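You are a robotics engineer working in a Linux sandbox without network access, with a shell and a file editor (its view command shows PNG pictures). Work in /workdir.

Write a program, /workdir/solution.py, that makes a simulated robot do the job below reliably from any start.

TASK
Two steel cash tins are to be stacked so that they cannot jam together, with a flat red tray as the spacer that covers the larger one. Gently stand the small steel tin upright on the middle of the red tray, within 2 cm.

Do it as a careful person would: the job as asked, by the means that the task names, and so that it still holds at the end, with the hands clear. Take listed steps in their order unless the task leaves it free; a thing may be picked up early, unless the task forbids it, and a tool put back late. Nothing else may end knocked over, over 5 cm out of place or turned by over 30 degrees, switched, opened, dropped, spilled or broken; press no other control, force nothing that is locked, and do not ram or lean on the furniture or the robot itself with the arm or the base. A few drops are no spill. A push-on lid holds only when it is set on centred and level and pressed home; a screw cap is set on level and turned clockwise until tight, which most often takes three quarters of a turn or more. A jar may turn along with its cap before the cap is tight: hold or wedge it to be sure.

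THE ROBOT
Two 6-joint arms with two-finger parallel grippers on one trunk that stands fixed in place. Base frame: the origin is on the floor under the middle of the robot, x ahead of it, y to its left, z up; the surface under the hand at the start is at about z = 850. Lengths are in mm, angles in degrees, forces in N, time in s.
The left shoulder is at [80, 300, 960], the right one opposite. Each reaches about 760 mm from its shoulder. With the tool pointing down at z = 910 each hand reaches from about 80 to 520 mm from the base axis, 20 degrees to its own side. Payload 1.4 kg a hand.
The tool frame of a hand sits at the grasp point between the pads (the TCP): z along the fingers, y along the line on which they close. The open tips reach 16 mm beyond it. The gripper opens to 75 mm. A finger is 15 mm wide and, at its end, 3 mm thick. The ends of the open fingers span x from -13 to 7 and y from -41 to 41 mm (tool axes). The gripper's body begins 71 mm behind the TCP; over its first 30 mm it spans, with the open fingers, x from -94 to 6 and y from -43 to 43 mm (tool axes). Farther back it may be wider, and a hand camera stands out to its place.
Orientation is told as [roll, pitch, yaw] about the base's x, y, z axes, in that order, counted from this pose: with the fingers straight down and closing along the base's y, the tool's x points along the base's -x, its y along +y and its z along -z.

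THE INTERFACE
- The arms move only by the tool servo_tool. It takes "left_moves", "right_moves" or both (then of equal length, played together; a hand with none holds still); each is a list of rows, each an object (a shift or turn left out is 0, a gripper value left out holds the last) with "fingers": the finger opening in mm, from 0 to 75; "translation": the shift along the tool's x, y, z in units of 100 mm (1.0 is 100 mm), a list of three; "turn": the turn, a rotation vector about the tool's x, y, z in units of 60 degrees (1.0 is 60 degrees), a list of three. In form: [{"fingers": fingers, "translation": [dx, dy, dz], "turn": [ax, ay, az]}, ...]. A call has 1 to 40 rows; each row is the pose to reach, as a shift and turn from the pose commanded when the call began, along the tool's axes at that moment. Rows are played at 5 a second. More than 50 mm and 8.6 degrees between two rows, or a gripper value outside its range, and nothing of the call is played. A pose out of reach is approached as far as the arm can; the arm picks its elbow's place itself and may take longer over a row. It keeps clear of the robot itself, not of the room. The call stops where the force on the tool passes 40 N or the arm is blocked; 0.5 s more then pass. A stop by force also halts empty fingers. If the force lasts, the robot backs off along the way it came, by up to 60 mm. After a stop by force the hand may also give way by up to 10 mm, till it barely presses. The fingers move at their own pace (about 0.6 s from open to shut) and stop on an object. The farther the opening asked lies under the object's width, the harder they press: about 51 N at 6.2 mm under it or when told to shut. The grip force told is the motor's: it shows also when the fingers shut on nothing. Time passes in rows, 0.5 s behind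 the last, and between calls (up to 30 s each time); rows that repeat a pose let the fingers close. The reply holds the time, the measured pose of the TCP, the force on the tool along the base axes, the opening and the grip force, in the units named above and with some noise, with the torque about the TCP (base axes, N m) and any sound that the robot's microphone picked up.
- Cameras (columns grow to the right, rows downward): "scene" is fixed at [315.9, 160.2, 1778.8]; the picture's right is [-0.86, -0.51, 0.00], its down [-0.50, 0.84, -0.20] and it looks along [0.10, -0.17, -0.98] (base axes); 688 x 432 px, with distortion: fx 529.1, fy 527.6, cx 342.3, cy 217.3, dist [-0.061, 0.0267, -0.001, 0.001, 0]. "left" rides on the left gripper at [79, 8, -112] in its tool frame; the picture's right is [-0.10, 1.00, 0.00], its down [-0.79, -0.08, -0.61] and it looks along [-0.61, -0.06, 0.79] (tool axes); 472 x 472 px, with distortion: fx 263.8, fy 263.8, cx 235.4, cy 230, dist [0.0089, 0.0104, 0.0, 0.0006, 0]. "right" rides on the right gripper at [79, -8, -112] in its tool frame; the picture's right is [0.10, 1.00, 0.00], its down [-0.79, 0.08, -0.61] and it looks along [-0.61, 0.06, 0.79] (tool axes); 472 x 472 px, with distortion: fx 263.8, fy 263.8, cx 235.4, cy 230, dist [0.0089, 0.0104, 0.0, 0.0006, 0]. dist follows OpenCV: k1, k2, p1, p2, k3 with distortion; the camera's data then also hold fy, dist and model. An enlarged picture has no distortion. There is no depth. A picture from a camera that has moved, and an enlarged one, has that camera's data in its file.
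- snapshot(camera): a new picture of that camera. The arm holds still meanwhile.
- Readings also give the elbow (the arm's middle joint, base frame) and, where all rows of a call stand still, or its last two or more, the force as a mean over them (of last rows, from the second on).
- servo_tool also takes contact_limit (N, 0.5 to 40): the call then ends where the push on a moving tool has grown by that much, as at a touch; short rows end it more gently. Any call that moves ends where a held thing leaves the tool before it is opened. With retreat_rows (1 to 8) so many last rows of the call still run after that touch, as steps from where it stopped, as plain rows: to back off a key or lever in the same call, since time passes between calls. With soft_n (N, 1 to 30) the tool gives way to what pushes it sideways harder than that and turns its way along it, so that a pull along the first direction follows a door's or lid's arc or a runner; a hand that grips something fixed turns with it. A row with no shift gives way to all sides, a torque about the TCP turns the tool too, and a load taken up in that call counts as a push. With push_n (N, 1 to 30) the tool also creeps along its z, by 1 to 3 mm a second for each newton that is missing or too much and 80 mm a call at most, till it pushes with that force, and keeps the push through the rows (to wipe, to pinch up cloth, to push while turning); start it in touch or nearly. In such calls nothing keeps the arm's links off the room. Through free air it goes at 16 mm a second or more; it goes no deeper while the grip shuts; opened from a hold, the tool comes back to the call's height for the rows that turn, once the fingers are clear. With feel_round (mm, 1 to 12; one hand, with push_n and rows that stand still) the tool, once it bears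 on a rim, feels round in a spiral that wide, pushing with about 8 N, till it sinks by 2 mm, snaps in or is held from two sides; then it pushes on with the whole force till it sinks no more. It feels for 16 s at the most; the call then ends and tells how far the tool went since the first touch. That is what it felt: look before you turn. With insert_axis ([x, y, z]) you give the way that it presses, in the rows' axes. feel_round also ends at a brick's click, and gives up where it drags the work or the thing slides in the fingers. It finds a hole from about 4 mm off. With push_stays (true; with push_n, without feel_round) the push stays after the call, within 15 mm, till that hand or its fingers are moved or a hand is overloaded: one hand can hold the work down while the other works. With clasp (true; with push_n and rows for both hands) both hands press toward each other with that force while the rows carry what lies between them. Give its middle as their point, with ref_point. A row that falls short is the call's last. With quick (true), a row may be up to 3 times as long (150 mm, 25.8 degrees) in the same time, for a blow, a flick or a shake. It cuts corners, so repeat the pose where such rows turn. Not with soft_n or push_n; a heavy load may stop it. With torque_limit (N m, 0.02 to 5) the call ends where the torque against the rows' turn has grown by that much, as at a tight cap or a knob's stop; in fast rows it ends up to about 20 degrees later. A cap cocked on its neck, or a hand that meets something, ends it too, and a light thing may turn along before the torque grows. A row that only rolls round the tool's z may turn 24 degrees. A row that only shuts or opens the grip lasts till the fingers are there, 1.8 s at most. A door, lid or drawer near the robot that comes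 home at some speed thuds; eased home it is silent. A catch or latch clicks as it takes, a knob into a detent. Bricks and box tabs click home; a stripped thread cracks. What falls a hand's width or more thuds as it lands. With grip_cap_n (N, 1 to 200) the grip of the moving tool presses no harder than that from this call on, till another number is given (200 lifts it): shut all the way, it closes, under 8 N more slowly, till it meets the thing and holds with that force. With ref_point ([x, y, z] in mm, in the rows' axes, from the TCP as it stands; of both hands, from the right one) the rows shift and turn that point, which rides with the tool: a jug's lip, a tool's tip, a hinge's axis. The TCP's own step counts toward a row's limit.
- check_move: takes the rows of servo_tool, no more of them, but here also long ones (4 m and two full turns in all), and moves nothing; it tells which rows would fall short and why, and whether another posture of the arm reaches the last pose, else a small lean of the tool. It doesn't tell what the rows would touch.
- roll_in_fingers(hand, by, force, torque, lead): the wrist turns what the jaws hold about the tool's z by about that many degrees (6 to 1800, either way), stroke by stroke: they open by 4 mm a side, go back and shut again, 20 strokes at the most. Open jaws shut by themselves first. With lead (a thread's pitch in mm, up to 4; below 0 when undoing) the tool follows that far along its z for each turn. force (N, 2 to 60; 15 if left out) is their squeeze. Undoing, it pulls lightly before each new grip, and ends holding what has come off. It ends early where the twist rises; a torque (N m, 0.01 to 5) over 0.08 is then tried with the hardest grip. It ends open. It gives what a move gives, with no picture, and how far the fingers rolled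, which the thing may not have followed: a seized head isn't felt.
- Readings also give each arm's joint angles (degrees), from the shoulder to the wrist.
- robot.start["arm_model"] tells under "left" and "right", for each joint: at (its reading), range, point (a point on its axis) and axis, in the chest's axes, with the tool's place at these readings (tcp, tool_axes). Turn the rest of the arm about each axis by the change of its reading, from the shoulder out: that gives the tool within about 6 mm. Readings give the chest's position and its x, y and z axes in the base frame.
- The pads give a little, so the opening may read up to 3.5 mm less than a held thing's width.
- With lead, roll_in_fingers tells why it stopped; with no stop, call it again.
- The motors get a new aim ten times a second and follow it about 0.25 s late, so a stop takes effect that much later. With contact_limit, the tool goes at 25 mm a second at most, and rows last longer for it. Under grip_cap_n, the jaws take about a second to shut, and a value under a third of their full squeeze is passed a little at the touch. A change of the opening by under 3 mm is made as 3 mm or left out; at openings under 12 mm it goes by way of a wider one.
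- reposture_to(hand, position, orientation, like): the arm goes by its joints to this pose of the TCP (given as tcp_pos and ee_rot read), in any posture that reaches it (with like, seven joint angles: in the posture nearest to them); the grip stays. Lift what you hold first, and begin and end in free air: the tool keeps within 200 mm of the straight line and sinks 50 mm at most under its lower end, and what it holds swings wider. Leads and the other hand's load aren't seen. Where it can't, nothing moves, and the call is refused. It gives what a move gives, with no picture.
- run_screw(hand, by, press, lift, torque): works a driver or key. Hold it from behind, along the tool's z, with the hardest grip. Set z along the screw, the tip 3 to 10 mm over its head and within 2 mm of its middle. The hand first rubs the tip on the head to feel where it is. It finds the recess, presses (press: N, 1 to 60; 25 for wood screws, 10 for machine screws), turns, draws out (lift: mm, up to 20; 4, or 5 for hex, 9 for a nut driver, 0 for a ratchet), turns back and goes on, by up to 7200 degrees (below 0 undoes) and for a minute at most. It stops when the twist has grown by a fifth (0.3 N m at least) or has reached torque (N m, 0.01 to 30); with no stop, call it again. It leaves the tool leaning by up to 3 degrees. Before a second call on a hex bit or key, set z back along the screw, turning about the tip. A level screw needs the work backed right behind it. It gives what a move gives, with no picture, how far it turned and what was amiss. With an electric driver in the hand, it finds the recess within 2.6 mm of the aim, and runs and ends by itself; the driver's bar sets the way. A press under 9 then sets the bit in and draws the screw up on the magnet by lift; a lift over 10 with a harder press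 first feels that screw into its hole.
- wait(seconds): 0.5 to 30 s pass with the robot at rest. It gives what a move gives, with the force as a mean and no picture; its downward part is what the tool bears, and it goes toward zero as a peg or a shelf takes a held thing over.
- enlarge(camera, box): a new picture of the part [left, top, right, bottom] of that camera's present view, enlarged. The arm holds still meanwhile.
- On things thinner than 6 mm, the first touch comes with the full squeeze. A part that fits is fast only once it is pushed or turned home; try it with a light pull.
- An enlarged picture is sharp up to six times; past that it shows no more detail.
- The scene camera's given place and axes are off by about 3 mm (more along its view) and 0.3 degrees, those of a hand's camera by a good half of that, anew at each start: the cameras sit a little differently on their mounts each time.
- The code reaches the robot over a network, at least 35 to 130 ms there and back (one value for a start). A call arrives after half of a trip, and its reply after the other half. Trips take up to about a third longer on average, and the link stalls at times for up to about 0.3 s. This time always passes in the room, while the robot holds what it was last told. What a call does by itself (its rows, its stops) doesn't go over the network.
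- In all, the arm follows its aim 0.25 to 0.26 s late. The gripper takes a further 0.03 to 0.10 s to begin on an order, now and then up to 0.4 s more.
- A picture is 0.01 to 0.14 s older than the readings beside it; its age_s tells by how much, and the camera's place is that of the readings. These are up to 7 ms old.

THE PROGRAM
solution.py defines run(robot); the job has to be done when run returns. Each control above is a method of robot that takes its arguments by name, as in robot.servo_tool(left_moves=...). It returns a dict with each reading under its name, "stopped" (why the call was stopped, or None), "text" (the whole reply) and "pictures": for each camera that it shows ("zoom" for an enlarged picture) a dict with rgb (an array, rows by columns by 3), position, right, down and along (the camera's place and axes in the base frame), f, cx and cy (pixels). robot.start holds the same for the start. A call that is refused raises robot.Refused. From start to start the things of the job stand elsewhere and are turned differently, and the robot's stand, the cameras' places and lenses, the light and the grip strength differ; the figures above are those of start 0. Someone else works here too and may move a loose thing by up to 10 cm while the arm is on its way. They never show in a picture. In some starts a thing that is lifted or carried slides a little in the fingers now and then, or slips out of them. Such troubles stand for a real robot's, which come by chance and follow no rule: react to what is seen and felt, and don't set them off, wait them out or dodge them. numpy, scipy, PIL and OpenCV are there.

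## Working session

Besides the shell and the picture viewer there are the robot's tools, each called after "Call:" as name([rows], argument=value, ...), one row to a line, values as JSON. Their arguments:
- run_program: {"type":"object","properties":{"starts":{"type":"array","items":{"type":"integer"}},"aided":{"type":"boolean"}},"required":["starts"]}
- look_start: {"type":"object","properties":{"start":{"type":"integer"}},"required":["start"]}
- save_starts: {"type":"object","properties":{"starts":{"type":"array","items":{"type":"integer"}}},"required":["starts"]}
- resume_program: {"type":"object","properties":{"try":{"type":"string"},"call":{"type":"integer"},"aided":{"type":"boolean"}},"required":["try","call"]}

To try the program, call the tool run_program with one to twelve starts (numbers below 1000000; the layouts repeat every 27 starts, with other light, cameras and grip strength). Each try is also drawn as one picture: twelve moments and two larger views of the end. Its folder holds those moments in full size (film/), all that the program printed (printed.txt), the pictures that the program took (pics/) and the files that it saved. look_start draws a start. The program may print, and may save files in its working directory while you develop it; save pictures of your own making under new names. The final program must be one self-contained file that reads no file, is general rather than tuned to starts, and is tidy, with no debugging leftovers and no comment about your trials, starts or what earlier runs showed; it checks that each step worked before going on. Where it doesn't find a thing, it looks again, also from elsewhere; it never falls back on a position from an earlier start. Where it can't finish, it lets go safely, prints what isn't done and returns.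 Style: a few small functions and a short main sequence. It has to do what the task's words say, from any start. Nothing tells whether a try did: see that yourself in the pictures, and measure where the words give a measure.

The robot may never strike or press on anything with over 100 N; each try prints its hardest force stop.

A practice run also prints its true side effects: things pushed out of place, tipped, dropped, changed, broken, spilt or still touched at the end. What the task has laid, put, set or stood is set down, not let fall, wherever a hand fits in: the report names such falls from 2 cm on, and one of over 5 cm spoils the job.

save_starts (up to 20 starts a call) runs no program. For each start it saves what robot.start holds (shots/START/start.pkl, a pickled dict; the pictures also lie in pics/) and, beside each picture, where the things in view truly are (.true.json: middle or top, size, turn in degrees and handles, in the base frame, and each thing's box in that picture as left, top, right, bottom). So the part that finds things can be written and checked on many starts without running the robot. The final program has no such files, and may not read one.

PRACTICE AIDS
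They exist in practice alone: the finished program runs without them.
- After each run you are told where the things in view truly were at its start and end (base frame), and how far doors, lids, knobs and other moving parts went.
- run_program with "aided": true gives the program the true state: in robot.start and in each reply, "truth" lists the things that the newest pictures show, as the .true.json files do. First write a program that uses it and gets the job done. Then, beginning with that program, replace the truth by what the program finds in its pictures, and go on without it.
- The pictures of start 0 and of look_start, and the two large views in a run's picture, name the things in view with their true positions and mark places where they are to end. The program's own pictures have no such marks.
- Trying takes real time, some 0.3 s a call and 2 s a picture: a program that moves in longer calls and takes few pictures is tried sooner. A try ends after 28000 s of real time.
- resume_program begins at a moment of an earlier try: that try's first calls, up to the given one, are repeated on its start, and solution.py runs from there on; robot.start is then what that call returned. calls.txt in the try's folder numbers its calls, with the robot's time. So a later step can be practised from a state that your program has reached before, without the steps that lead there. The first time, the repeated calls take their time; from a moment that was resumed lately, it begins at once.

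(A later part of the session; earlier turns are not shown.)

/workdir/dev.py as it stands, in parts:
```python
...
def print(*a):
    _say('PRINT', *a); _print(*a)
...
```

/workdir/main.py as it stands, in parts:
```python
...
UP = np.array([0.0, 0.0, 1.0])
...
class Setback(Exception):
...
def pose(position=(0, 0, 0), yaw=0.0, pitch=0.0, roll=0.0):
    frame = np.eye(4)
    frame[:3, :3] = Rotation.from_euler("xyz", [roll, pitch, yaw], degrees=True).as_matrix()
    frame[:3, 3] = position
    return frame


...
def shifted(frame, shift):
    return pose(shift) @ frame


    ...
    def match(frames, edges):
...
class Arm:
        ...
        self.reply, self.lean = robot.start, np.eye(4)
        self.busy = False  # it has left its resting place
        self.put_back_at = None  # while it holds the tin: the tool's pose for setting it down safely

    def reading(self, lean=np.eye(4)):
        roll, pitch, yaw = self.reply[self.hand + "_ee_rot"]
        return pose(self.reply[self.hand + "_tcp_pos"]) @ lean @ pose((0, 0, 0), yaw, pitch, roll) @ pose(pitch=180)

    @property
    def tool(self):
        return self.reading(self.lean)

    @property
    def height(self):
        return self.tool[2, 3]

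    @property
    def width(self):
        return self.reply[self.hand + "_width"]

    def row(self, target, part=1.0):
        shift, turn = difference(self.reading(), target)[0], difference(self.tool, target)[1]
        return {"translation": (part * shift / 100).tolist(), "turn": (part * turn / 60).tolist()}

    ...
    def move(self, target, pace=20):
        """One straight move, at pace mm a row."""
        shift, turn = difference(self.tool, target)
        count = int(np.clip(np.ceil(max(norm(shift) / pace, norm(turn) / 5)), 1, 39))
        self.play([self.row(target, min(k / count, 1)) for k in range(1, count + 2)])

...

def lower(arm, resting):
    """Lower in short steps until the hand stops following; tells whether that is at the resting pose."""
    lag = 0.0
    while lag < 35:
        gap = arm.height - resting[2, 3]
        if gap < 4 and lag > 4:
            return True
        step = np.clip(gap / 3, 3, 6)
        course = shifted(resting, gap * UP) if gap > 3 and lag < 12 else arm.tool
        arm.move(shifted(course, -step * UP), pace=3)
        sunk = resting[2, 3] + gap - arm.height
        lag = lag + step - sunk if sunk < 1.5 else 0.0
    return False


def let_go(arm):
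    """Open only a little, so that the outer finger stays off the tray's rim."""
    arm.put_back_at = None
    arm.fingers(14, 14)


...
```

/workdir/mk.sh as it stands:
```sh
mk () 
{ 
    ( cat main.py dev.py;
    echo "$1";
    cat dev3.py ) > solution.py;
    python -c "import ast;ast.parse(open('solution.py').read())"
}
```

View /workdir/runs/024_start5/film.png

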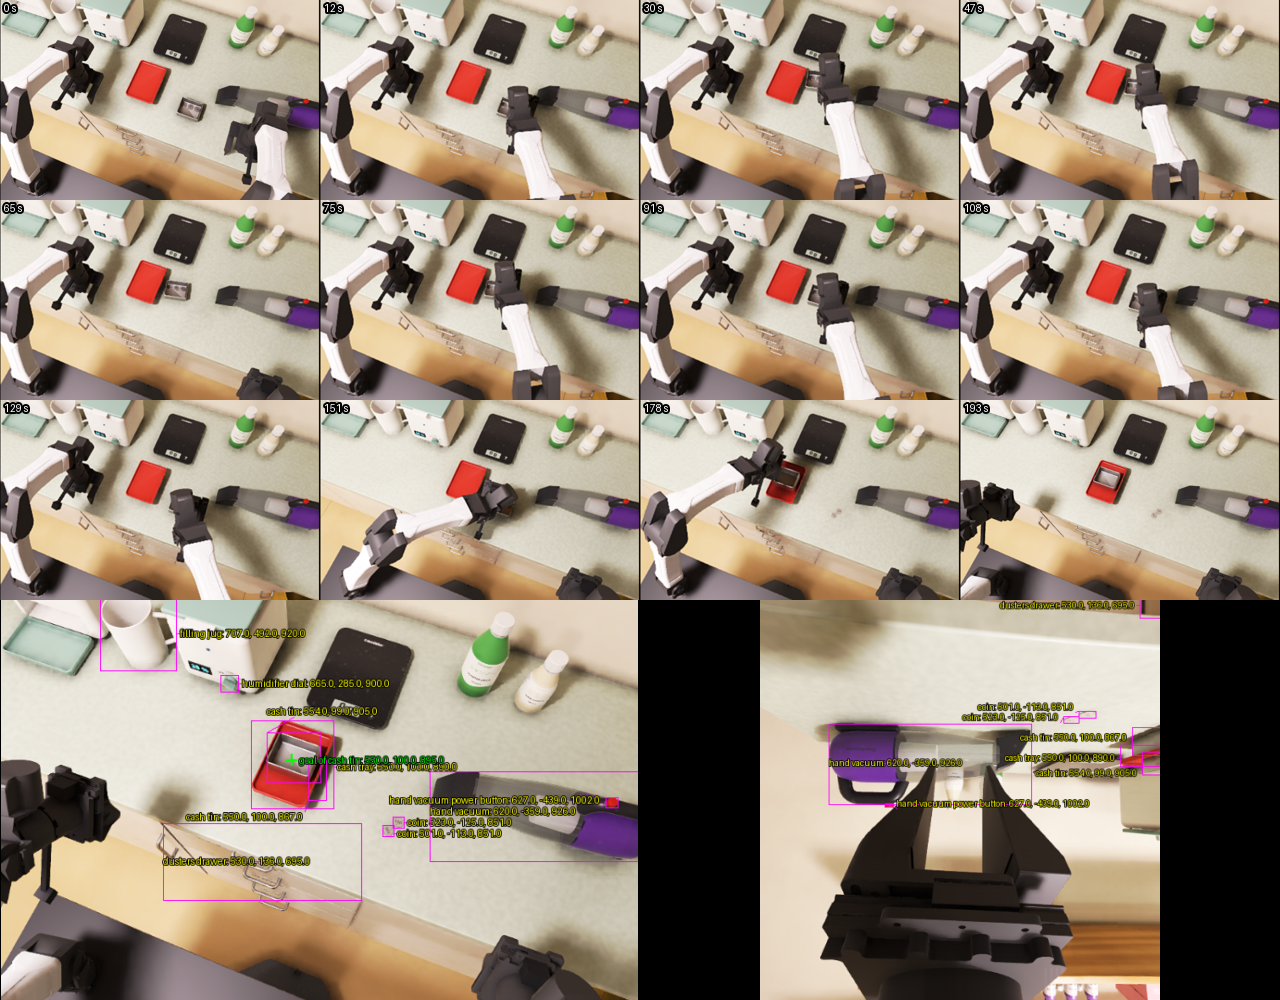

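```bash
cd /workdir && awk '$1+0>=112 || /^ /' runs/024_start5/log.txt | sed -n '/^11[5-9] /,$p' | cut -c1-190 | head -64; ls runs/024_start5/pics | grep png | tail -22
```

```text
115 move<go<pick_up<put_on_tray l n 7 d 75 r 1.9 [500.4, -33.2, 934.3] [1.1, -47.2, 1.7] F [-4  4 -1] w 31.9 t 144.6 e 68.3  
116 move<go<pick_up<put_on_tray l n 2 d 4 r 0.9 [500.5, -33.2, 932.6] [0.8, -46.6, 1.5] F [ 0 -2  2] w 31.9 t 145.6 e 68.3  
    go left [-1.6  1.  -2.1] [-0.2  0.2  0.2]
117 snapshot {'camera': 'left'} 
    fit tin 0.68 [507.7 -67.8 865.8] [-1.5 -0.9  2. ] moved [-4.4  5.9  2.2]
118 move<go<pick_up<put_on_tray l n 2 d 9 r 0.8 [493.8, -25.5, 917.4] [2.6, -44.8, 0.2] F [ 2 -3  0] w 31.9 t 147.2 e 71.2  
119 move<go<pick_up<put_on_tray l n 3 d 15 r 1.7 [496.2, -24.1, 932.8] [0.9, -45.7, 1.6] F [ 3 -3 -1] w 31.9 t 148.4 e 70.8  
    go left [-1.  -1.9 -0. ] [ 0.3 -0.2  0.1]
120 snapshot {'camera': 'left'} 
    fit tin 0.65 [509.9 -69.4 866.6] [-0.8 -1.2  3. ] moved [ 2.2 -1.6  0.6]
121 move<go<pick_up<put_on_tray l n 7 d 42 r 1.0 [507.1, -30.4, 909.5] [-1.0, -47.2, 3.1] F [-1  0  2] w 31.9 t 151.1 e 73.2  
122 move<go<pick_up<put_on_tray l n 4 d 18 r 2.2 [506.4, -27.6, 887.4] [2.0, -45.7, 1.3] F [-4  3 -1] w 31.9 t 152.4 e 72.8  
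123 move<go<pick_up<put_on_tray l n 2 d 4 r 0.6 [507.3, -28.1, 888.4] [1.8, -46.0, 1.5] F [0 0 2] w 31.9 t 153.4 e 72.7  
124 move<go<pick_up<put_on_tray l n 2 d 3 r 0.3 [505.9, -26.1, 889.0] [2.7, -46.0, 1.5] F [-2  4 -1] w 31.9 t 154.4 e 72.5  
125 move<go<pick_up<put_on_tray l n 2 d 3 r 0.8 [507.0, -27.4, 890.5] [2.1, -46.1, 1.8] F [-2  4 -1] w 31.9 t 155.4 e 72.3  
    go left [-0.6 -0.7  1.2] [ 0.4 -0.1  0. ]
126 snapshot {'camera': 'left'} 
    fit tin 0.65 [505.4 -68.2 865.5] [-1.9 -1.8  1.4] moved [-3.7  0.6 -0.8]
127 fingers<pick_up<put_on_tray l n 5 d 0 r 0.0 [508.0, -28.6, 893.6] [1.2, -46.4, 2.6] F [0 1 0] w 2.2 t 158.2 e 72.2  
128 move<lift_off<put_on_tray l n 3 d 11 r 0.0 [506.3, -26.8, 895.4] [2.0, -45.9, 2.0] F [-5  6 -3] w 2.2 t 159.4 e 71.6  
129 move<lift_off<put_on_tray l n 3 d 10 r 0.7 [506.6, -28.6, 902.9] [1.8, -46.0, 2.0] F [ 0  1 -1] w 2.2 t 160.6 e 70.3  
130 move<go<rise_to<put_on_tray l n 7 d 83 r 0.0 [463.9, -30.0, 971.8] [2.4, -45.6, 1.2] F [ 0  0 -2] w 1.8 t 162.6 e 67.4   heard: thud
    go left [-0.2  1.4  2.5] [ 0.  -0.4 -0.6]
    tcp in tin [ 4.4 38.7 29.3]
131 move<go<line_up<line_up<put_on_tra l n 12 d 162 r 1.4 [503.2, 128.6, 980.9] [0.7, -46.8, 2.1] F [ 5 -2  1] w 1.8 t 165.6 e 94.9  
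    go left [ 0.6 -1.2 -3.2] [0.2 0.5 0.7]
132 snapshot {'camera': 'left'} 
    fit tin 0.65 [504.8  88.4 939.4] [ 0.8 -3.   3. ] moved [  4.5  -0.3 -13.5]
    fit tray 0.86 [552.5  93.8 899.1] [-0.5 -2.1 -0.5] moved [ 5.7  7.7 -1.8]
133 move<go<line_up<line_up<put_on_tra l n 2 d 11 r 3.8 [504.8, 136.8, 982.4] [-1.3, -45.3, 0.1] F [ 0  0 -3] w 1.8 t 167.8 e 95.0  
    go left [ 2.6 -1.2  5.5] [-0.1 -0.6  0.2]
134 snapshot {'camera': 'left'} 
    fit tin 0.74 [503.5  95.3 942. ] [-0.5 -2.2 -0.3] moved [ 0.6 -0.3  0. ]
    fit tray 0.87 [553.1  94.3 899.4] [-0.4 -2.3 -0.5] moved [0.5 0.5 0.3]
135 move<go<line_up<line_up<put_on_tra l n 7 d 50 r 0.3 [546.0, 136.1, 970.4] [-1.1, -46.1, -0.4] F [-8  4 -2] w 1.8 t 171.1 e 87.2  
136 move<go<line_up<line_up<put_on_tra l n 3 d 11 r 0.7 [551.6, 136.2, 960.7] [-1.3, -45.9, -0.1] F [-4  2 -2] w 1.8 t 172.3 e 87.1  
    go left [-2.  -0.2 -0.8] [-0.   0.4  0. ]
137 snapshot {'camera': 'left'} 
    fit tin 0.75 [550.3  94.9 920.4] [-0.4 -2.8 -0.8] moved [-0.3  0.2  0.1]
    fit tray 0.92 [553.2  95.6 896.5] [-0.5 -2.1 -0.5] moved [ 1.   1.2 -1. ]
    resting [550.9 137.2 940.7]
138 move<lower<lower<put_on_tray l n 4 d 6 r 0.7 [552.4, 135.4, 959.2] [-1.6, -45.7, 0.0] F [-3  1  0] w 1.8 t 175.0 e 86.9  
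139 move<lower<lower<put_on_tray l n 4 d 6 r 0.6 [552.3, 136.0, 956.0] [-1.9, -45.4, 0.6] F [-2 -1  0] w 1.8 t 176.4 e 87.2  
140 move<lower<lower<put_on_tray l n 3 d 5 r 0.4 [551.0, 135.6, 949.5] [-1.6, -45.1, 0.3] F [-6  3 -1] w 1.8 t 177.6 e 88.2  
141 move<lower<lower<put_on_tray l n 3 d 3 r 0.2 [551.4, 137.4, 946.8] [-1.6, -45.1, 0.5] F [0 0 0] w 1.8 t 178.8 e 88.5  
142 move<lower<lower<put_on_tray l n 3 d 3 r 0.2 [550.9, 137.5, 942.6] [-1.4, -45.1, 0.2] F [1 0 1] w 1.8 t 179.9 e 89.5  
143 move<lower<lower<put_on_tray l n 3 d 3 r 0.0 [552.7, 137.1, 942.0] [-1.7, -45.7, 0.4] F [1 0 2] w 1.8 t 181.1 e 89.9  
144 move<lower<lower<put_on_tray l n 2 d 3 r 0.0 [554.0, 136.3, 941.7] [-1.9, -46.1, 0.6] F [ 2 -2  4] w 1.8 t 182.1 e 90.2  
145 fingers<let_go<put_on_tray l n 2 d 0 r 0.0 [553.8, 135.8, 942.2] [-2.0, -46.2, 0.5] F [1 0 1] w 13.6 t 183.5 e 90.2  
146 move<lift_off<park<clear l n 3 d 11 r 0.0 [551.1, 138.1, 943.0] [-1.4, -45.2, 0.1] F [-1  0 -2] w 13.6 t 184.7 e 89.5  
147 move<lift_off<park<clear l n 3 d 11 r 1.1 [555.0, 136.1, 953.1] [-1.7, -45.9, 0.4] F [-3  2 -2] w 13.6 t 185.9 e 87.6  
148 fingers<park<clear l n 1 d 0 r 0.0 [555.2, 136.5, 953.2] [-1.6, -45.9, 0.5] F [-3  1 -2] w 31.7 t 186.9 e 87.6  
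149 move<go<rise_to<park<clear l n 3 d 25 r 0.0 [544.0, 136.9, 968.7] [-1.7, -45.5, 0.4] F [ 1  0 -1] w 31.7 t 188.1 e 87.4  
    go left [-1.9 -0.4  6.3] [-0.2 -0.4 -0.1]
150 move<go<park<clear l n 12 d 305 r 1.9 [307.5, 328.8, 1010.1] [-0.9, -48.3, 1.0] F [ 2 -1  1] w 31.7 t 191.1 e 134.3  
    go left [  2.5   1.2 -10.1] [0.2 1.2 0.3]
151 snapshot {'camera': 'scene'} 
152 enlarge {'camera': 'scene', 'box': [247, 110, 383, 246]} 
    fit tray 0.91 [549.   98.7 878.5] [-0.   0.1 -0.1] moved [ 5.   2.7 -5.5]
153 enlarge {'camera': 'scene', 'box': [250, 108, 386, 244]} 
    fit tin 0.80 [551.7  98.1 883.7] [ 0.  -0.1 -0.2] moved [ 3.7  6.1 -4.3]
023_right.png
063_scene.png
064_zoom.png
065_zoom.png
068_scene.png
073_right.png
076_right.png
078_right.png
082_right.png
128_scene.png
129_zoom.png
130_zoom.png
136_left.png
139_left.png
142_left.png
149_left.png
156_left.png
158_left.png
162_left.png
178_scene.png
179_zoom.png
180_zoom.png
```

```bash
cd /workdir && sed -n '/^9[0-9] /,/^113 /p' runs/024_start2/log.txt | cut -c1-170 | head -34; grep -n 'resting' runs/024_start2/log.txt; cat mont.py | head -20
```

```text
90 move<go<clear r n 7 d 47 r 27.4 [518.0, -98.1, 973.0] [-3.6, -38.0, 2.2] F [5 2 1] w 2.2 t 115.5 e 73.8  
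    go left [ 1.  -0.4  1.3] [-0.  -0.4  0.2]
    resting [519.  -98.5 861.5]
91 move<lower<lower<clear r n 4 d 6 r 0.4 [516.6, -98.4, 970.3] [-3.3, -38.1, 1.8] F [4 2 1] w 2.2 t 116.9 e 75.1  
92 move<lower<lower<clear r n 4 d 6 r 0.3 [518.4, -97.8, 967.3] [-3.1, -38.5, 1.6] F [3 0 2] w 2.2 t 118.3 e 75.8  
93 move<lower<lower<clear r n 4 d 6 r 0.3 [519.8, -98.0, 964.9] [-3.1, -38.9, 1.5] F [1 0 1] w 2.2 t 119.8 e 76.6  
94 move<lower<lower<clear r n 4 d 6 r 0.6 [518.6, -99.0, 958.6] [-3.6, -38.6, 2.1] F [ 2  2 -1] w 2.2 t 121.2 e 78.0  
95 move<lower<lower<clear r n 4 d 6 r 0.3 [519.4, -99.0, 954.0] [-3.3, -38.6, 2.0] F [-2  1  0] w 2.2 t 122.6 e 78.7  
96 move<lower<lower<clear r n 4 d 6 r 0.3 [518.4, -97.8, 946.5] [-3.6, -38.3, 2.1] F [-6 -4 -2] w 2.2 t 124.0 e 79.7  
97 move<lower<lower<clear r n 4 d 6 r 0.2 [519.6, -98.6, 941.2] [-3.4, -38.5, 1.9] F [0 1 1] w 2.2 t 125.5 e 80.9  
98 move<lower<lower<clear r n 4 d 6 r 0.1 [518.5, -99.3, 935.0] [-3.5, -38.4, 1.9] F [2 0 1] w 2.2 t 126.9 e 82.2  
99 move<lower<lower<clear r n 4 d 6 r 0.1 [520.2, -96.9, 931.5] [-3.3, -38.6, 1.9] F [0 0 1] w 2.2 t 128.3 e 82.4  
100 move<lower<lower<clear r n 4 d 6 r 0.2 [517.9, -98.6, 923.1] [-3.3, -38.3, 1.9] F [1 1 1] w 2.2 t 129.7 e 84.2  
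101 move<lower<lower<clear r n 4 d 6 r 0.1 [519.9, -98.5, 919.3] [-3.1, -38.4, 1.8] F [-1  1  0] w 2.2 t 131.1 e 84.4  
102 move<lower<lower<clear r n 4 d 6 r 0.2 [519.5, -97.7, 913.4] [-3.4, -38.2, 2.0] F [1 2 2] w 2.2 t 132.6 e 85.1  
103 move<lower<lower<clear r n 4 d 6 r 0.2 [517.9, -98.7, 905.5] [-3.4, -38.2, 2.0] F [0 0 1] w 2.2 t 134.0 e 86.9  
104 move<lower<lower<clear r n 4 d 6 r 0.2 [519.2, -98.4, 900.1] [-3.3, -38.3, 2.0] F [1 0 0] w 2.2 t 135.4 e 87.5  
105 move<lower<lower<clear r n 4 d 6 r 0.2 [518.4, -99.1, 895.0] [-3.4, -38.3, 2.0] F [0 1 0] w 2.2 t 136.8 e 88.5  
106 move<lower<lower<clear r n 4 d 6 r 0.1 [519.4, -98.8, 888.0] [-3.6, -38.7, 2.0] F [0 0 1] w 2.2 t 138.2 e 89.6  
107 move<lower<lower<clear r n 4 d 6 r 0.4 [519.0, -98.6, 881.6] [-3.8, -38.4, 2.1] F [-2 -2  0] w 2.2 t 139.7 e 89.9  
108 move<lower<lower<clear r n 4 d 6 r 0.3 [520.0, -98.5, 877.1] [-3.3, -38.6, 1.9] F [1 1 0] w 2.2 t 141.1 e 90.6  
109 move<lower<lower<clear r n 3 d 5 r 0.2 [521.4, -97.6, 875.5] [-2.9, -39.2, 1.6] F [-3 -2  1] w 2.2 t 142.3 e 91.1  
110 move<lower<lower<clear r n 3 d 5 r 0.9 [521.5, -97.3, 875.0] [-2.9, -39.1, 1.7] F [-3 -2  1] w 2.2 t 143.5 e 91.2  
111 move<lower<lower<clear r n 3 d 5 r 0.8 [521.6, -97.1, 874.6] [-2.9, -39.1, 1.7] F [-3 -1  3] w 2.2 t 144.8 e 91.1  
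112 move<lower<lower<clear r n 3 d 5 r 0.8 [521.5, -96.2, 873.8] [-2.6, -39.2, 1.3] F [-2 -1  5] w 2.2 t 146.0 e 91.3  
113 move<lower<lower<clear r n 3 d 5 r 1.0 [521.8, -97.2, 873.7] [-2.5, -39.1, 1.2] F [0 1 6] w 2.2 t 147.2 e 91.3  
48:    resting [597.7 -63.4 863.3]
121:    resting [519.  -98.5 861.5]
216:    resting [557.9 141.7 912.7]
import json,pickle,sys,numpy as np,cv2
tiles=[]
for i in range(27):
    s=pickle.load(open(f'shots/{i}/start.pkl','rb'))
    im=s['pictures']['scene']['rgb'][:,:,::-1].copy()
    cv2.putText(im,str(i),(5,25),0,1,(255,0,255),2)
    tiles.append(im)
for k in range(3):
    t=tiles[9*k:9*k+9]
    cv2.imwrite(f'pics/m{k}.png',np.vstack([np.hstack(t[3*r:3*r+3]) for r in range(3)]))
```

```bash
cd /workdir && cat > t_low.py <<'EOF'
import glob,re,numpy as np,collections
free=collections.defaultdict(list); ends=[]
for f in sorted(glob.glob('runs/0[0-2]*/log.txt')):
    if f<'runs/009': continue
    seqs=[];cur=None
    for l in open(f):
        m=re.match(r'\s+resting \[(.*)\]',l)
        if m: cur=[float(m[1].split()[2]),[]]; seqs.append(cur); continue
        m=re.match(r'\d+ move<lower.*? d (\d+) r \S+ \[(.*?)\] \[.*?\] F \[(.*?)\]',l)
        if m and cur: cur[1].append((float(m[2].split(',')[2])-cur[0],int(m[3].split()[2]),'clear' in l))
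    for r,s in seqs:
        if not s: continue
        g=np.array(s,float); end=g[-1,0]
        air=g[g[:,0]>end+4]
        ends.append((f[5:-8],'C' if g[0,2] else 'T',len(g),round(end,1),int(g[-1,1]),int(air[:,1].max()) if len(air) else None))
print(len(ends)); 
print('air max',collections.Counter(e[5] for e in ends).most_common())
print('end F',sorted(collections.Counter(e[4] for e in ends).items()))
print('end gap tray',np.percentile([e[3] for e in ends if e[1]=='T'],[0,5,25,50,75,95,100]))
for e in ends:
    if e[1]=='C' or e[4]>5 or (e[5] or 0)>3: print(e)
EOF
python t_low.py
```

```text
76
air max [(2, 45), (1, 24), (0, 5), (-2, 1), (11, 1)]
end F [(1, 5), (2, 29), (3, 28), (4, 8), (5, 2), (6, 1), (8, 1), (9, 1), (15, 1)]
end gap tray [-1.5  -0.23  0.2   0.4   1.    1.33  1.7 ]
('009_start909', 'C', 17, np.float64(-2.4), 2, 2)
('010_start2001', 'C', 19, np.float64(3.9), 2, 2)
('023_start0', 'C', 11, np.float64(-2.5), 5, 2)
('023_start1', 'C', 10, np.float64(0.6), 3, 2)
('023_start13', 'C', 11, np.float64(-3.0), 4, 2)
('023_start2', 'C', 9, np.float64(0.9), 2, 2)
('023_start2', 'C', 8, np.float64(2.4), 2, 2)
('023_start2', 'C', 10, np.float64(0.7), 1, 2)
('023_start2', 'C', 19, np.float64(6.7), 8, 2)
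('023_start2', 'C', 8, np.float64(0.1), 2, 1)
('023_start2', 'C', 19, np.float64(6.8), 6, 1)
('023_start20', 'C', 10, np.float64(-1.4), 3, 2)
('023_start8', 'C', 10, np.float64(0.4), 3, 2)
('024_start0', 'C', 18, np.float64(0.3), 1, 2)
('024_start0', 'C', 20, np.float64(0.5), 2, 2)
('024_start2', 'C', 25, np.float64(12.5), 9, 2)
('024_start2', 'C', 42, np.float64(5.9), 15, 11)
('024_start3', 'C', 20, np.float64(3.9), 3, 2)
('024_start3', 'C', 20, np.float64(2.3), 3, 2)
('024_start5', 'C', 17, np.float64(2.2), 2, 2)
('024_start5', 'C', 23, np.float64(3.9), 5, 2)
```

```bash
cd /workdir && python - <<'EOF'
s=open('main.py').read()
old=s[s.index('def lower(arm, resting):'):s.index('def let_go(arm):')]
new='''def lower(arm, resting):
    """Lower in short steps until the hand stops following; tells whether that is at the resting pose."""
    lag, gap, borne = 0.0, arm.height - resting[2, 3], False
    while lag < (4 if borne else 35):
        step = np.clip(gap / 3, 3, 6)
        course = shifted(resting, gap * UP) if gap > 3 and lag < 12 else arm.tool
        arm.move(shifted(course, -step * UP), pace=3)
        sunk = resting[2, 3] + gap - arm.height
        gap -= sunk
        lag = lag + step - sunk if sunk < 1.5 else 0.0
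        borne = gap < 4 or (gap < 18 and arm.push > 6)
    if lag > 12:
        # Take the push off, or the hand would plunge as the fingers open.
        arm.move(shifted(arm.tool, (lag - 8) * UP))
    return gap < 4


'''
s=s.replace(old,new)
s=s.replace('''    def row(self, target, part=1.0):''','''    @property
    def push(self):
        return self.reply[self.hand + "_force"][2]

    def row(self, target, part=1.0):''')
open('main.py','w').write(s)
EOF
. ./mk.sh && mk "MODE='relocate';SALT=0;YAW=35;FORCE=1"
```

```text
(no output)
```

Call:
run_program(starts=[2])

```text
start 2: the program ran to its end; ended at 219 s after 167 calls; force stops 0; side effects: none; picture: runs/025_start2/film.png
truly, at the start (base frame, mm): cash tin middle [510.0, -90.0, 867.0], turned -90.0 degrees; cash tray middle [550.0, 100.0, 890.0], turned 0.0 degrees; coin middle [526.0, -116.0, 855.0], turned -118.0 degrees; coin middle [526.0, -90.0, 855.0], turned 8.0 degrees; hand vacuum middle [620.0, -359.0, 926.0], turned -85.0 degrees; cash tin middle [550.0, 100.0, 867.0], turned -90.0 degrees; coin middle [526.0, -64.0, 855.0], turned -136.0 degrees; humidifier dial middle [665.0, 285.0, 900.0], turned to 0.0 degrees (shut 0.0, open 120.0); dusters drawer middle [530.0, 136.0, 695.0], slid to 0.0 (shut 0.0, open 336.0); hand vacuum power button middle [627.0, -439.0, 1002.0], slid to -0.0 (shut 0.0, open 2.0); filling jug middle [707.0, 492.0, 920.0], turned 110.0 degrees; humidifier middle [770.0, 320.0, 945.0], turned -90.0 degrees; humidifier lid middle [763.0, 320.0, 1048.0], turned to -0.0 degrees (shut 0.0, open 100.0); kitchen scale tare button middle [714.0, -5.0, 869.0], slid to -0.0 (shut 0.0, open 2.0); bin bags drawer middle [530.0, 136.0, 515.0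], slid to 0.0 (shut 0.0, open 336.0); cleaners cupboard door middle [406.0, -369.0, 448.0], turned to 0.0 degrees (shut 0.0, open 100.0)
truly, at the end (base frame, mm): cash tin middle [551.0, 100.0, 905.0], turned -90.0 degrees; cash tray middle [550.0, 100.0, 890.0], turned 0.0 degrees; hand vacuum power button middle [627.0, -439.0, 1002.0], slid to -0.0 (shut 0.0, open 2.0); hand vacuum middle [620.0, -359.0, 926.0], turned -85.0 degrees; coin middle [567.0, 125.0, 893.0], turned -136.0 degrees; coin middle [566.0, 101.0, 893.0], turned 7.0 degrees; cash tin middle [550.0, 100.0, 867.0], turned -90.0 degrees; humidifier dial middle [665.0, 285.0, 900.0], turned to 0.0 degrees (shut 0.0, open 120.0); coin middle [564.0, 74.0, 893.0], turned -120.0 degrees; dusters drawer middle [530.0, 136.0, 695.0], slid to 0.0 (shut 0.0, open 336.0); filling jug middle [707.0, 492.0, 920.0], turned 110.0 degrees
truly, parts that move: humidifier dial turns from 0 (shut) to 120 (open) degrees: 0 at the start, 0 to 0 on the way, 0 at the end; dusters drawer slides from 0 (shut) to 336 (open) mm: 0 at the start, 0 to 0 on the way, 0 at the end; hand vacuum power button slides from 0 (shut) to 2 (open) mm: -0 at the start, -0 to -0 on the way, -0 at the end; humidifier lid turns from 0 (shut) to 100 (open) degrees: -0 at the start, -0 to -0 on the way, -0 at the end; kitchen scale tare button slides from 0 (shut) to 2 (open) mm: -0 at the start, -0 to -0 on the way, -0 at the end; bin bags drawer slides from 0 (shut) to 336 (open) mm: 0 at the start, 0 to 0 on the way, 0 at the end; cleaners cupboard door turns from 0 (shut) to 100 (open) degrees: 0 at the start, 0 to 0 on the way, 0 at the end
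RELOCATE [59.8 69.3  0. ] 24.661052866357483
Done: the tin stands on the middle of the tray.
```

```bash
cd /workdir && grep -B7 -A1 'fingers<let_go' runs/025_start2/log.txt | cut -c1-150; grep resting runs/025_start2/log.txt; . ./mk.sh && mk "MODE='blind';SALT=0"
```

```text
53 move<lower<lower<clear r n 3 d 3 r 0.3 [595.3, -60.6, 869.8] [-0.8, -41.5, 25.5] F [-3 -1  1] w 2.2 t 67.3 e 69.6  
54 move<lower<lower<clear r n 3 d 3 r 0.0 [595.0, -60.3, 869.7] [-0.7, -41.5, 25.5] F [0 0 3] w 2.2 t 68.5 e 69.7  
55 move<lower<lower<clear r n 3 d 3 r 0.0 [595.1, -60.3, 869.3] [-0.7, -41.5, 25.5] F [ 0 -1  6] w 2.2 t 69.7 e 69.8  
56 move<lower<lower<clear r n 3 d 3 r 0.0 [595.5, -60.1, 869.0] [-0.4, -41.7, 25.4] F [1 2 5] w 2.2 t 71.0 e 70.0  
57 move<lower<lower<clear r n 2 d 3 r 0.0 [596.0, -59.5, 868.5] [-0.3, -41.9, 25.4] F [0 1 4] w 2.2 t 72.0 e 70.3  
58 move<lower<lower<clear r n 2 d 3 r 0.0 [596.2, -58.3, 867.6] [0.0, -42.5, 25.5] F [3 0 7] w 2.2 t 73.0 e 71.2  
59 move<lower<lower<clear r n 2 d 18 r 0.0 [594.8, -59.2, 869.0] [-0.1, -41.7, 25.5] F [-4 -2  1] w 2.2 t 74.0 e 70.1  
60 fingers<let_go<clear r n 2 d 0 r 0.0 [588.9, -64.7, 860.5] [-1.1, -39.3, 25.9] F [-4 -2  0] w 14.1 t 75.3 e 70.1  
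61 move<lift_off<park<clear r n 3 d 11 r 0.0 [585.6, -66.0, 861.3] [-1.1, -38.1, 25.9] F [-4 -1 -1] w 14.1 t 76.5 e 69.3  
--
108 move<lower<lower<clear r n 4 d 6 r 0.1 [520.8, -101.1, 877.0] [-2.6, -38.0, 1.7] F [0 0 0] w 2.2 t 139.3 e 90.4  
109 move<lower<lower<clear r n 3 d 5 r 0.1 [521.2, -100.3, 871.9] [-2.6, -38.1, 1.7] F [1 0 1] w 2.2 t 140.5 e 90.8  
110 move<lower<lower<clear r n 3 d 4 r 0.2 [520.2, -100.9, 868.6] [-2.6, -38.1, 1.7] F [0 1 0] w 2.2 t 141.7 e 91.6  
111 move<lower<lower<clear r n 3 d 3 r 0.2 [520.3, -99.6, 864.7] [-2.0, -38.1, 1.3] F [2 1 2] w 2.2 t 142.9 e 92.1  
112 move<lower<lower<clear r n 3 d 3 r 0.4 [520.5, -100.6, 862.4] [-2.0, -38.1, 1.2] F [-1  0  1] w 2.2 t 144.2 e 92.4  
113 move<lower<lower<clear r n 2 d 3 r 0.0 [521.7, -99.4, 861.7] [-1.8, -38.4, 1.1] F [0 0 2] w 2.2 t 145.2 e 92.4  
114 move<lower<lower<clear r n 3 d 3 r 0.0 [522.7, -99.4, 861.3] [-1.6, -38.7, 1.0] F [0 1 3] w 2.2 t 146.4 e 92.6  
115 fingers<let_go<clear r n 2 d 0 r 0.0 [522.5, -99.2, 861.2] [-1.6, -38.7, 1.0] F [0 0 2] w 14.1 t 147.6 e 92.6  
116 move<lift_off<park<clear r n 3 d 11 r 0.0 [521.2, -99.9, 860.6] [-1.9, -38.3, 1.2] F [-1  0 -1] w 14.1 t 148.9 e 92.6  
--
151 move<lower<lower<put_on_tray l n 4 d 6 r 0.3 [557.9, 141.7, 923.1] [-3.5, -43.1, 2.3] F [ 0 -1  1] w 2.2 t 199.1 e 88.6  
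152 move<lower<lower<put_on_tray l n 3 d 4 r 0.2 [555.6, 142.7, 918.6] [-3.2, -42.7, 2.1] F [-3  2  0] w 2.2 t 200.3 e 89.4  
153 move<lower<lower<put_on_tray l n 3 d 3 r 0.3 [558.6, 142.1, 918.8] [-3.6, -43.3, 2.3] F [-1  0  1] w 2.2 t 201.6 e 89.3  
154 move<lower<lower<put_on_tray l n 3 d 3 r 0.4 [558.7, 142.5, 916.0] [-3.6, -43.3, 2.4] F [ 0 -1  1] w 2.2 t 202.8 e 89.8  
155 move<lower<lower<put_on_tray l n 3 d 3 r 0.4 [557.2, 142.1, 913.4] [-3.4, -43.1, 2.2] F [-2  0  1] w 2.2 t 204.0 e 90.3  
156 move<lower<lower<put_on_tray l n 2 d 3 r 0.0 [557.8, 142.0, 913.6] [-3.6, -43.4, 2.3] F [0 0 2] w 2.2 t 205.0 e 90.4  
157 move<lower<lower<put_on_tray l n 3 d 3 r 0.0 [559.1, 142.3, 913.3] [-3.7, -43.6, 2.5] F [ 3 -1  2] w 2.2 t 206.2 e 90.6  
158 fingers<let_go<put_on_tray l n 2 d 0 r 0.0 [558.9, 141.3, 912.3] [-3.9, -43.6, 2.8] F [0 0 2] w 14.1 t 207.5 e 90.6  
159 move<lift_off<park<clear l n 3 d 11 r 0.0 [558.1, 142.0, 914.5] [-3.6, -43.1, 2.6] F [-3  0  0] w 14.1 t 208.7 e 89.8  
    resting [595.6 -60.3 863.4]
    resting [ 520.4 -100.8  860.6]
    resting [557.  142.3 912.4]
```

Call:
run_program(starts=[0,8,13])

```text
start 0: the program ran to its end; ended at 104 s after 81 calls; force stops 0; side effects: none; picture: runs/026_start0/film.png
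truly, at the start (base frame, mm): cash tin middle [510.0, -90.0, 867.0], turned -90.0 degrees; cash tray middle [550.0, 100.0, 890.0], turned 0.0 degrees; coin middle [526.0, -116.0, 855.0], turned -118.0 degrees; coin middle [526.0, -90.0, 855.0], turned 8.0 degrees; hand vacuum middle [620.0, -359.0, 926.0], turned -85.0 degrees; cash tin middle [550.0, 100.0, 867.0], turned -90.0 degrees; coin middle [526.0, -64.0, 855.0], turned -136.0 degrees; humidifier dial middle [665.0, 285.0, 900.0], turned to 0.0 degrees (shut 0.0, open 120.0); dusters drawer middle [530.0, 136.0, 695.0], slid to 0.0 (shut 0.0, open 336.0); filling jug middle [707.0, 492.0, 920.0], turned 110.0 degrees; humidifier middle [770.0, 320.0, 945.0], turned -90.0 degrees; humidifier lid middle [763.0, 320.0, 1048.0], turned to -0.0 degrees (shut 0.0, open 100.0); bin bags drawer middle [530.0, 136.0, 515.0], slid to 0.0 (shut 0.0, open 336.0); kitchen scale tare button middle [714.0, -5.0, 869.0], slid to -0.0 (shut 0.0, open 2.0); cleaners cupboard door middle [406.0, -369.0, 448.0], turned to 0.0 degrees (shut 0.0, open 100.0)
truly, at the end (base frame, mm): cash tin middle [553.0, 99.0, 905.0], turned -90.0 degrees; cash tray middle [550.0, 100.0, 890.0], turned 0.0 degrees; hand vacuum middle [620.0, -359.0, 926.0], turned -85.0 degrees; coin middle [569.0, 125.0, 893.0], turned -137.0 degrees; cash tin middle [550.0, 100.0, 867.0], turned -90.0 degrees; coin middle [569.0, 99.0, 893.0], turned 8.0 degrees; humidifier dial middle [665.0, 285.0, 900.0], turned to 0.0 degrees (shut 0.0, open 120.0); coin middle [569.0, 73.0, 893.0], turned -118.0 degrees; dusters drawer middle [530.0, 136.0, 695.0], slid to 0.0 (shut 0.0, open 336.0); filling jug middle [707.0, 492.0, 920.0], turned 110.0 degrees
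truly, parts that move: humidifier dial turns from 0 (shut) to 120 (open) degrees: 0 at the start, 0 to 0 on the way, 0 at the end; dusters drawer slides from 0 (shut) to 336 (open) mm: 0 at the start, 0 to 0 on the way, 0 at the end; humidifier lid turns from 0 (shut) to 100 (open) degrees: -0 at the start, -0 to -0 on the way, -0 at the end; bin bags drawer slides from 0 (shut) to 336 (open) mm: 0 at the start, 0 to 0 on the way, 0 at the end; kitchen scale tare button slides from 0 (shut) to 2 (open) mm: -0 at the start, -0 to -0 on the way, -0 at the end; cleaners cupboard door turns from 0 (shut) to 100 (open) degrees: 0 at the start, 0 to 0 on the way, 0 at the end
HAND left [None, None]
HAND right [None, (array([554.2, 126.6, 884. ]), 4)]
Setback: the tin is not to be seen.
Done: the tin stands on the middle of the tray.

start 8: the program ran to its end; ended at 90 s after 68 calls; force stops 0; side effects: none; picture: runs/026_start8/film.png
truly, at the start (base frame, mm): cash tin middle [510.0, -140.0, 867.0], turned -90.0 degrees; cash tray middle [550.0, 50.0, 890.0], turned 0.0 degrees; coin middle [526.0, -166.0, 855.0], turned -118.0 degrees; coin middle [526.0, -140.0, 855.0], turned 8.0 degrees; coin middle [526.0, -114.0, 855.0], turned -136.0 degrees; hand vacuum middle [620.0, -409.0, 926.0], turned -85.0 degrees; humidifier dial middle [665.0, 235.0, 900.0], turned to 0.0 degrees (shut 0.0, open 120.0); cash tin middle [550.0, 50.0, 867.0], turned -90.0 degrees; dusters drawer middle [530.0, 86.0, 695.0], slid to 0.0 (shut 0.0, open 336.0); hand vacuum power button middle [627.0, -489.0, 1002.0], slid to -0.0 (shut 0.0, open 2.0); filling jug middle [707.0, 442.0, 920.0], turned 110.0 degrees; humidifier middle [770.0, 270.0, 945.0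], turned -90.0 degrees; kitchen scale tare button middle [714.0, -55.0, 869.0], slid to -0.0 (shut 0.0, open 2.0); humidifier lid middle [763.0, 270.0, 1048.0], turned to -0.0 degrees (shut 0.0, open 100.0); bin bags drawer middle [530.0, 86.0, 515.0], slid to 0.0 (shut 0.0, open 336.0)
truly, at the end (base frame, mm): cash tin middle [550.0, 51.0, 905.0], turned -90.0 degrees; cash tray middle [550.0, 50.0, 890.0], turned 0.0 degrees; hand vacuum middle [620.0, -409.0, 926.0], turned -85.0 degrees; hand vacuum power button middle [627.0, -489.0, 1002.0], slid to -0.0 (shut 0.0, open 2.0); coin middle [567.0, 75.0, 893.0], turned -136.0 degrees; humidifier dial middle [665.0, 235.0, 900.0], turned to 0.0 degrees (shut 0.0, open 120.0); cash tin middle [550.0, 50.0, 867.0], turned -90.0 degrees; coin middle [566.0, 50.0, 893.0], turned 7.0 degrees; coin middle [566.0, 26.0, 893.0], turned -117.0 degrees; filling jug middle [707.0, 442.0, 920.0], turned 110.0 degrees; dusters drawer middle [530.0, 86.0, 695.0], slid to 0.0 (shut 0.0, open 336.0)
truly, parts that move: humidifier dial turns from 0 (shut) to 120 (open) degrees: 0 at the start, 0 to 0 on the way, 0 at the end; dusters drawer slides from 0 (shut) to 336 (open) mm: 0 at the start, 0 to 0 on the way, 0 at the end; hand vacuum power button slides from 0 (shut) to 2 (open) mm: -0 at the start, -0 to -0 on the way, -0 at the end; kitchen scale tare button slides from 0 (shut) to 2 (open) mm: -0 at the start, -0 to -0 on the way, -0 at the end; humidifier lid turns from 0 (shut) to 100 (open) degrees: -0 at the start, -0 to -0 on the way, -0 at the end; bin bags drawer slides from 0 (shut) to 336 (open) mm: 0 at the start, 0 to 0 on the way, 0 at the end
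HAND left [None, None]
HAND right [None, None]
Setback: the tray is not to be seen.
Done: the tin stands on the middle of the tray.

start 13: the program ran to its end; ended at 101 s after 80 calls; force stops 0; side effects: none; picture: runs/026_start13/film.png
truly, at the start (base frame, mm): cash tin middle [460.0, 10.0, 867.0], turned -90.0 degrees; cash tray middle [500.0, 200.0, 890.0], turned 0.0 degrees; hand vacuum middle [570.0, -259.0, 926.0], turned -85.0 degrees; cash tin middle [500.0, 200.0, 867.0], turned -90.0 degrees; dusters drawer middle [480.0, 236.0, 695.0], slid to 0.0 (shut 0.0, open 336.0); coin middle [476.0, -16.0, 855.0], turned -118.0 degrees; coin middle [476.0, 36.0, 855.0], turned -136.0 degrees; humidifier dial middle [615.0, 385.0, 900.0], turned to 0.0 degrees (shut 0.0, open 120.0); coin middle [476.0, 10.0, 855.0], turned 8.0 degrees; kitchen scale tare button middle [664.0, 95.0, 869.0], slid to -0.0 (shut 0.0, open 2.0); bin bags drawer middle [480.0, 236.0, 515.0], slid to 0.0 (shut 0.0, open 336.0); humidifier middle [720.0, 420.0, 945.0], turned -90.0 degrees; cleaners cupboard door middle [356.0, -269.0, 448.0], turned to 0.0 degrees (shut 0.0, open 100.0); room shampoo bottle middle [830.0, -200.0, 924.0], turned -90.0 degrees
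truly, at the end (base frame, mm): cash tin middle [504.0, 198.0, 905.0], turned -91.0 degrees; cash tray middle [500.0, 200.0, 890.0], turned 0.0 degrees; coin middle [520.0, 223.0, 893.0], turned -137.0 degrees; cash tin middle [500.0, 200.0, 867.0], turned -90.0 degrees; coin middle [520.0, 197.0, 893.0], turned 7.0 degrees; hand vacuum power button middle [577.0, -339.0, 1002.0], slid to -0.0 (shut 0.0, open 2.0); coin middle [520.0, 171.0, 893.0], turned -119.0 degrees; hand vacuum middle [570.0, -259.0, 926.0], turned -85.0 degrees; humidifier dial middle [615.0, 385.0, 900.0], turned to 0.0 degrees (shut 0.0, open 120.0); dusters drawer middle [480.0, 236.0, 695.0], slid to 0.0 (shut 0.0, open 336.0); humidifier lid middle [713.0, 420.0, 1048.0], turned to -0.0 degrees (shut 0.0, open 100.0); humidifier middle [720.0, 420.0, 945.0], turned -90.0 degrees; kitchen scale tare button middle [664.0, 95.0, 869.0], slid to -0.0 (shut 0.0, open 2.0); filling jug middle [657.0, 592.0, 920.0], turned 110.0 degrees
truly, parts that move: dusters drawer slides from 0 (shut) to 336 (open) mm: 0 at the start, 0 to 0 on the way, 0 at the end; humidifier dial turns from 0 (shut) to 120 (open) degrees: 0 at the start, 0 to 0 on the way, 0 at the end; kitchen scale tare button slides from 0 (shut) to 2 (open) mm: -0 at the start, -0 to -0 on the way, -0 at the end; bin bags drawer slides from 0 (shut) to 336 (open) mm: 0 at the start, 0 to 0 on the way, 0 at the end; cleaners cupboard door turns from 0 (shut) to 100 (open) degrees: 0 at the start, 0 to 0 on the way, 0 at the end; humidifier lid turns from 0 (shut) to 100 (open) degrees: -0 at the start, -0 to -0 on the way, -0 at the end; hand vacuum power button slides from 0 (shut) to 2 (open) mm: -0 at the start, -0 to -0 on the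 way, -0 at the end
HAND left [None, None]
HAND right [(array([471.1,  24.8, 850. ]), -1), (array([531. , 230.9, 884. ]), 4)]
Done: the tin stands on the middle of the tray.
```

```bash
cd /workdir && for s in 0 8 13; do grep -A7 -E "snapshot \{'camera': '(left|right)'" runs/026_start$s/log.txt | grep -E 'snapshot|fit|enlarge' | head -12 | cut -c1-130; echo; done; python - <<'EOF'
import cv2,glob,numpy as np
rows=[]
for s in (0,8,13):
    fs=sorted(glob.glob(f'runs/026_start{s}/pics/*.png'))
    t=[]
    for h in ('left','right'):
        k=[i for i,f in enumerate(fs) if h in f.split('/')[-1] and not f.split('/')[-1].startswith('00')]
        k=[i for i in k if 'zoom' in fs[i+1]][0]
        t+= [cv2.resize(cv2.imread(fs[k]),(330,330)),cv2.resize(cv2.imread(fs[k+1]),(330,330))]
    rows.append(np.hstack(t))
cv2.imwrite('pics/a.png',np.vstack(rows))
EOF
```

```text
18 snapshot {'camera': 'left'} 
19 enlarge {'camera': 'left', 'box': [162, 189, 342, 369]} 
    fit tray 0.24 [519.3 136.9 883.5] [-0.   0.  -9.3] moved [ 3.3  0.9 -0.5]
20 enlarge {'camera': 'left', 'box': [122, 192, 300, 370]} 
    fit tray 0.26 [515.4  83.3 882.1] [-0.   0.  -3.5] moved [ 1.4  1.3 -1.9]
21 enlarge {'camera': 'left', 'box': [167, 216, 332, 381]} 
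    fit tray 0.24 [560.8 130.6 886.7] [-0.   0.  -9.3] moved [4.8 0.6 2.7]
26 snapshot {'camera': 'right'} 
27 enlarge {'camera': 'right', 'box': [330, 233, 471, 375]} 
    fit tray 0.65 [540.6 114.8 894.1] [-0.2 -0.8  3.6] moved [ 4.6 -5.2 10.1]
28 enlarge {'camera': 'right', 'box': [308, 257, 442, 390]} 
    fit tray 0.32 [587.2 107.1 884.1] [  0.1   0.1 -86.3] moved [1.2 1.1 0.1]

18 snapshot {'camera': 'left'} 
19 enlarge {'camera': 'left', 'box': [86, 218, 247, 379]} 
    fit tray 0.23 [544.4  15.3 883.3] [-0.   0.  -9.8] moved [ 2.4  1.3 -0.7]
24 snapshot {'camera': 'right'} 
25 enlarge {'camera': 'right', 'box': [257, 209, 420, 372]} 
    fit tray 0.31 [521.7  24.9 887.9] [-0.1  0.1  1.9] moved [ 7.7 -1.1  3.9]
35 snapshot {'camera': 'right'} 
    fit tin 0.81 [ 512.5 -147.9  836.2] [-4.3  3.5  0.5] moved [  4.6  -9.6 -13.8]
40 snapshot {'camera': 'right'} 
    fit tin 0.80 [ 514.3 -146.6  838.6] [-4.2  2.3  0.9] moved [-1.  -2.2 -1.8]
43 snapshot {'camera': 'right'} 
    fit tin 0.76 [ 515.2 -144.4  839.5] [-3.3  2.   1. ] moved [-0.8 -0.9  0.8]

18 snapshot {'camera': 'left'} 
19 enlarge {'camera': 'left', 'box': [196, 177, 381, 362]} 
    fit tray 0.42 [501.4 181.  894.5] [-0.   0.  -2.8] moved [ 1.4 -1.  10.5]
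24 snapshot {'camera': 'right'} 
25 enlarge {'camera': 'right', 'box': [346, 242, 472, 368]} 
    fit tray 0.70 [527.  225.6 887.2] [ 0.3 -0.1  3.8] moved [-3.  11.6  3.2]
26 enlarge {'camera': 'right', 'box': [260, 162, 428, 330]} 
    fit tin 0.58 [464.8  20.  857.3] [ 0.   0.  -0.5] moved [-5.2 -4.   7.3]
27 enlarge {'camera': 'right', 'box': [127, 207, 282, 361]} 
    fit tin 0.33 [ 574.2 -159.8  847.6] [-0.  -0.1 91.7] moved [ 6.2 -3.8 -2.4]
28 enlarge {'camera': 'right', 'box': [118, 272, 237, 392]} 
35 snapshot {'camera': 'left'} 
```

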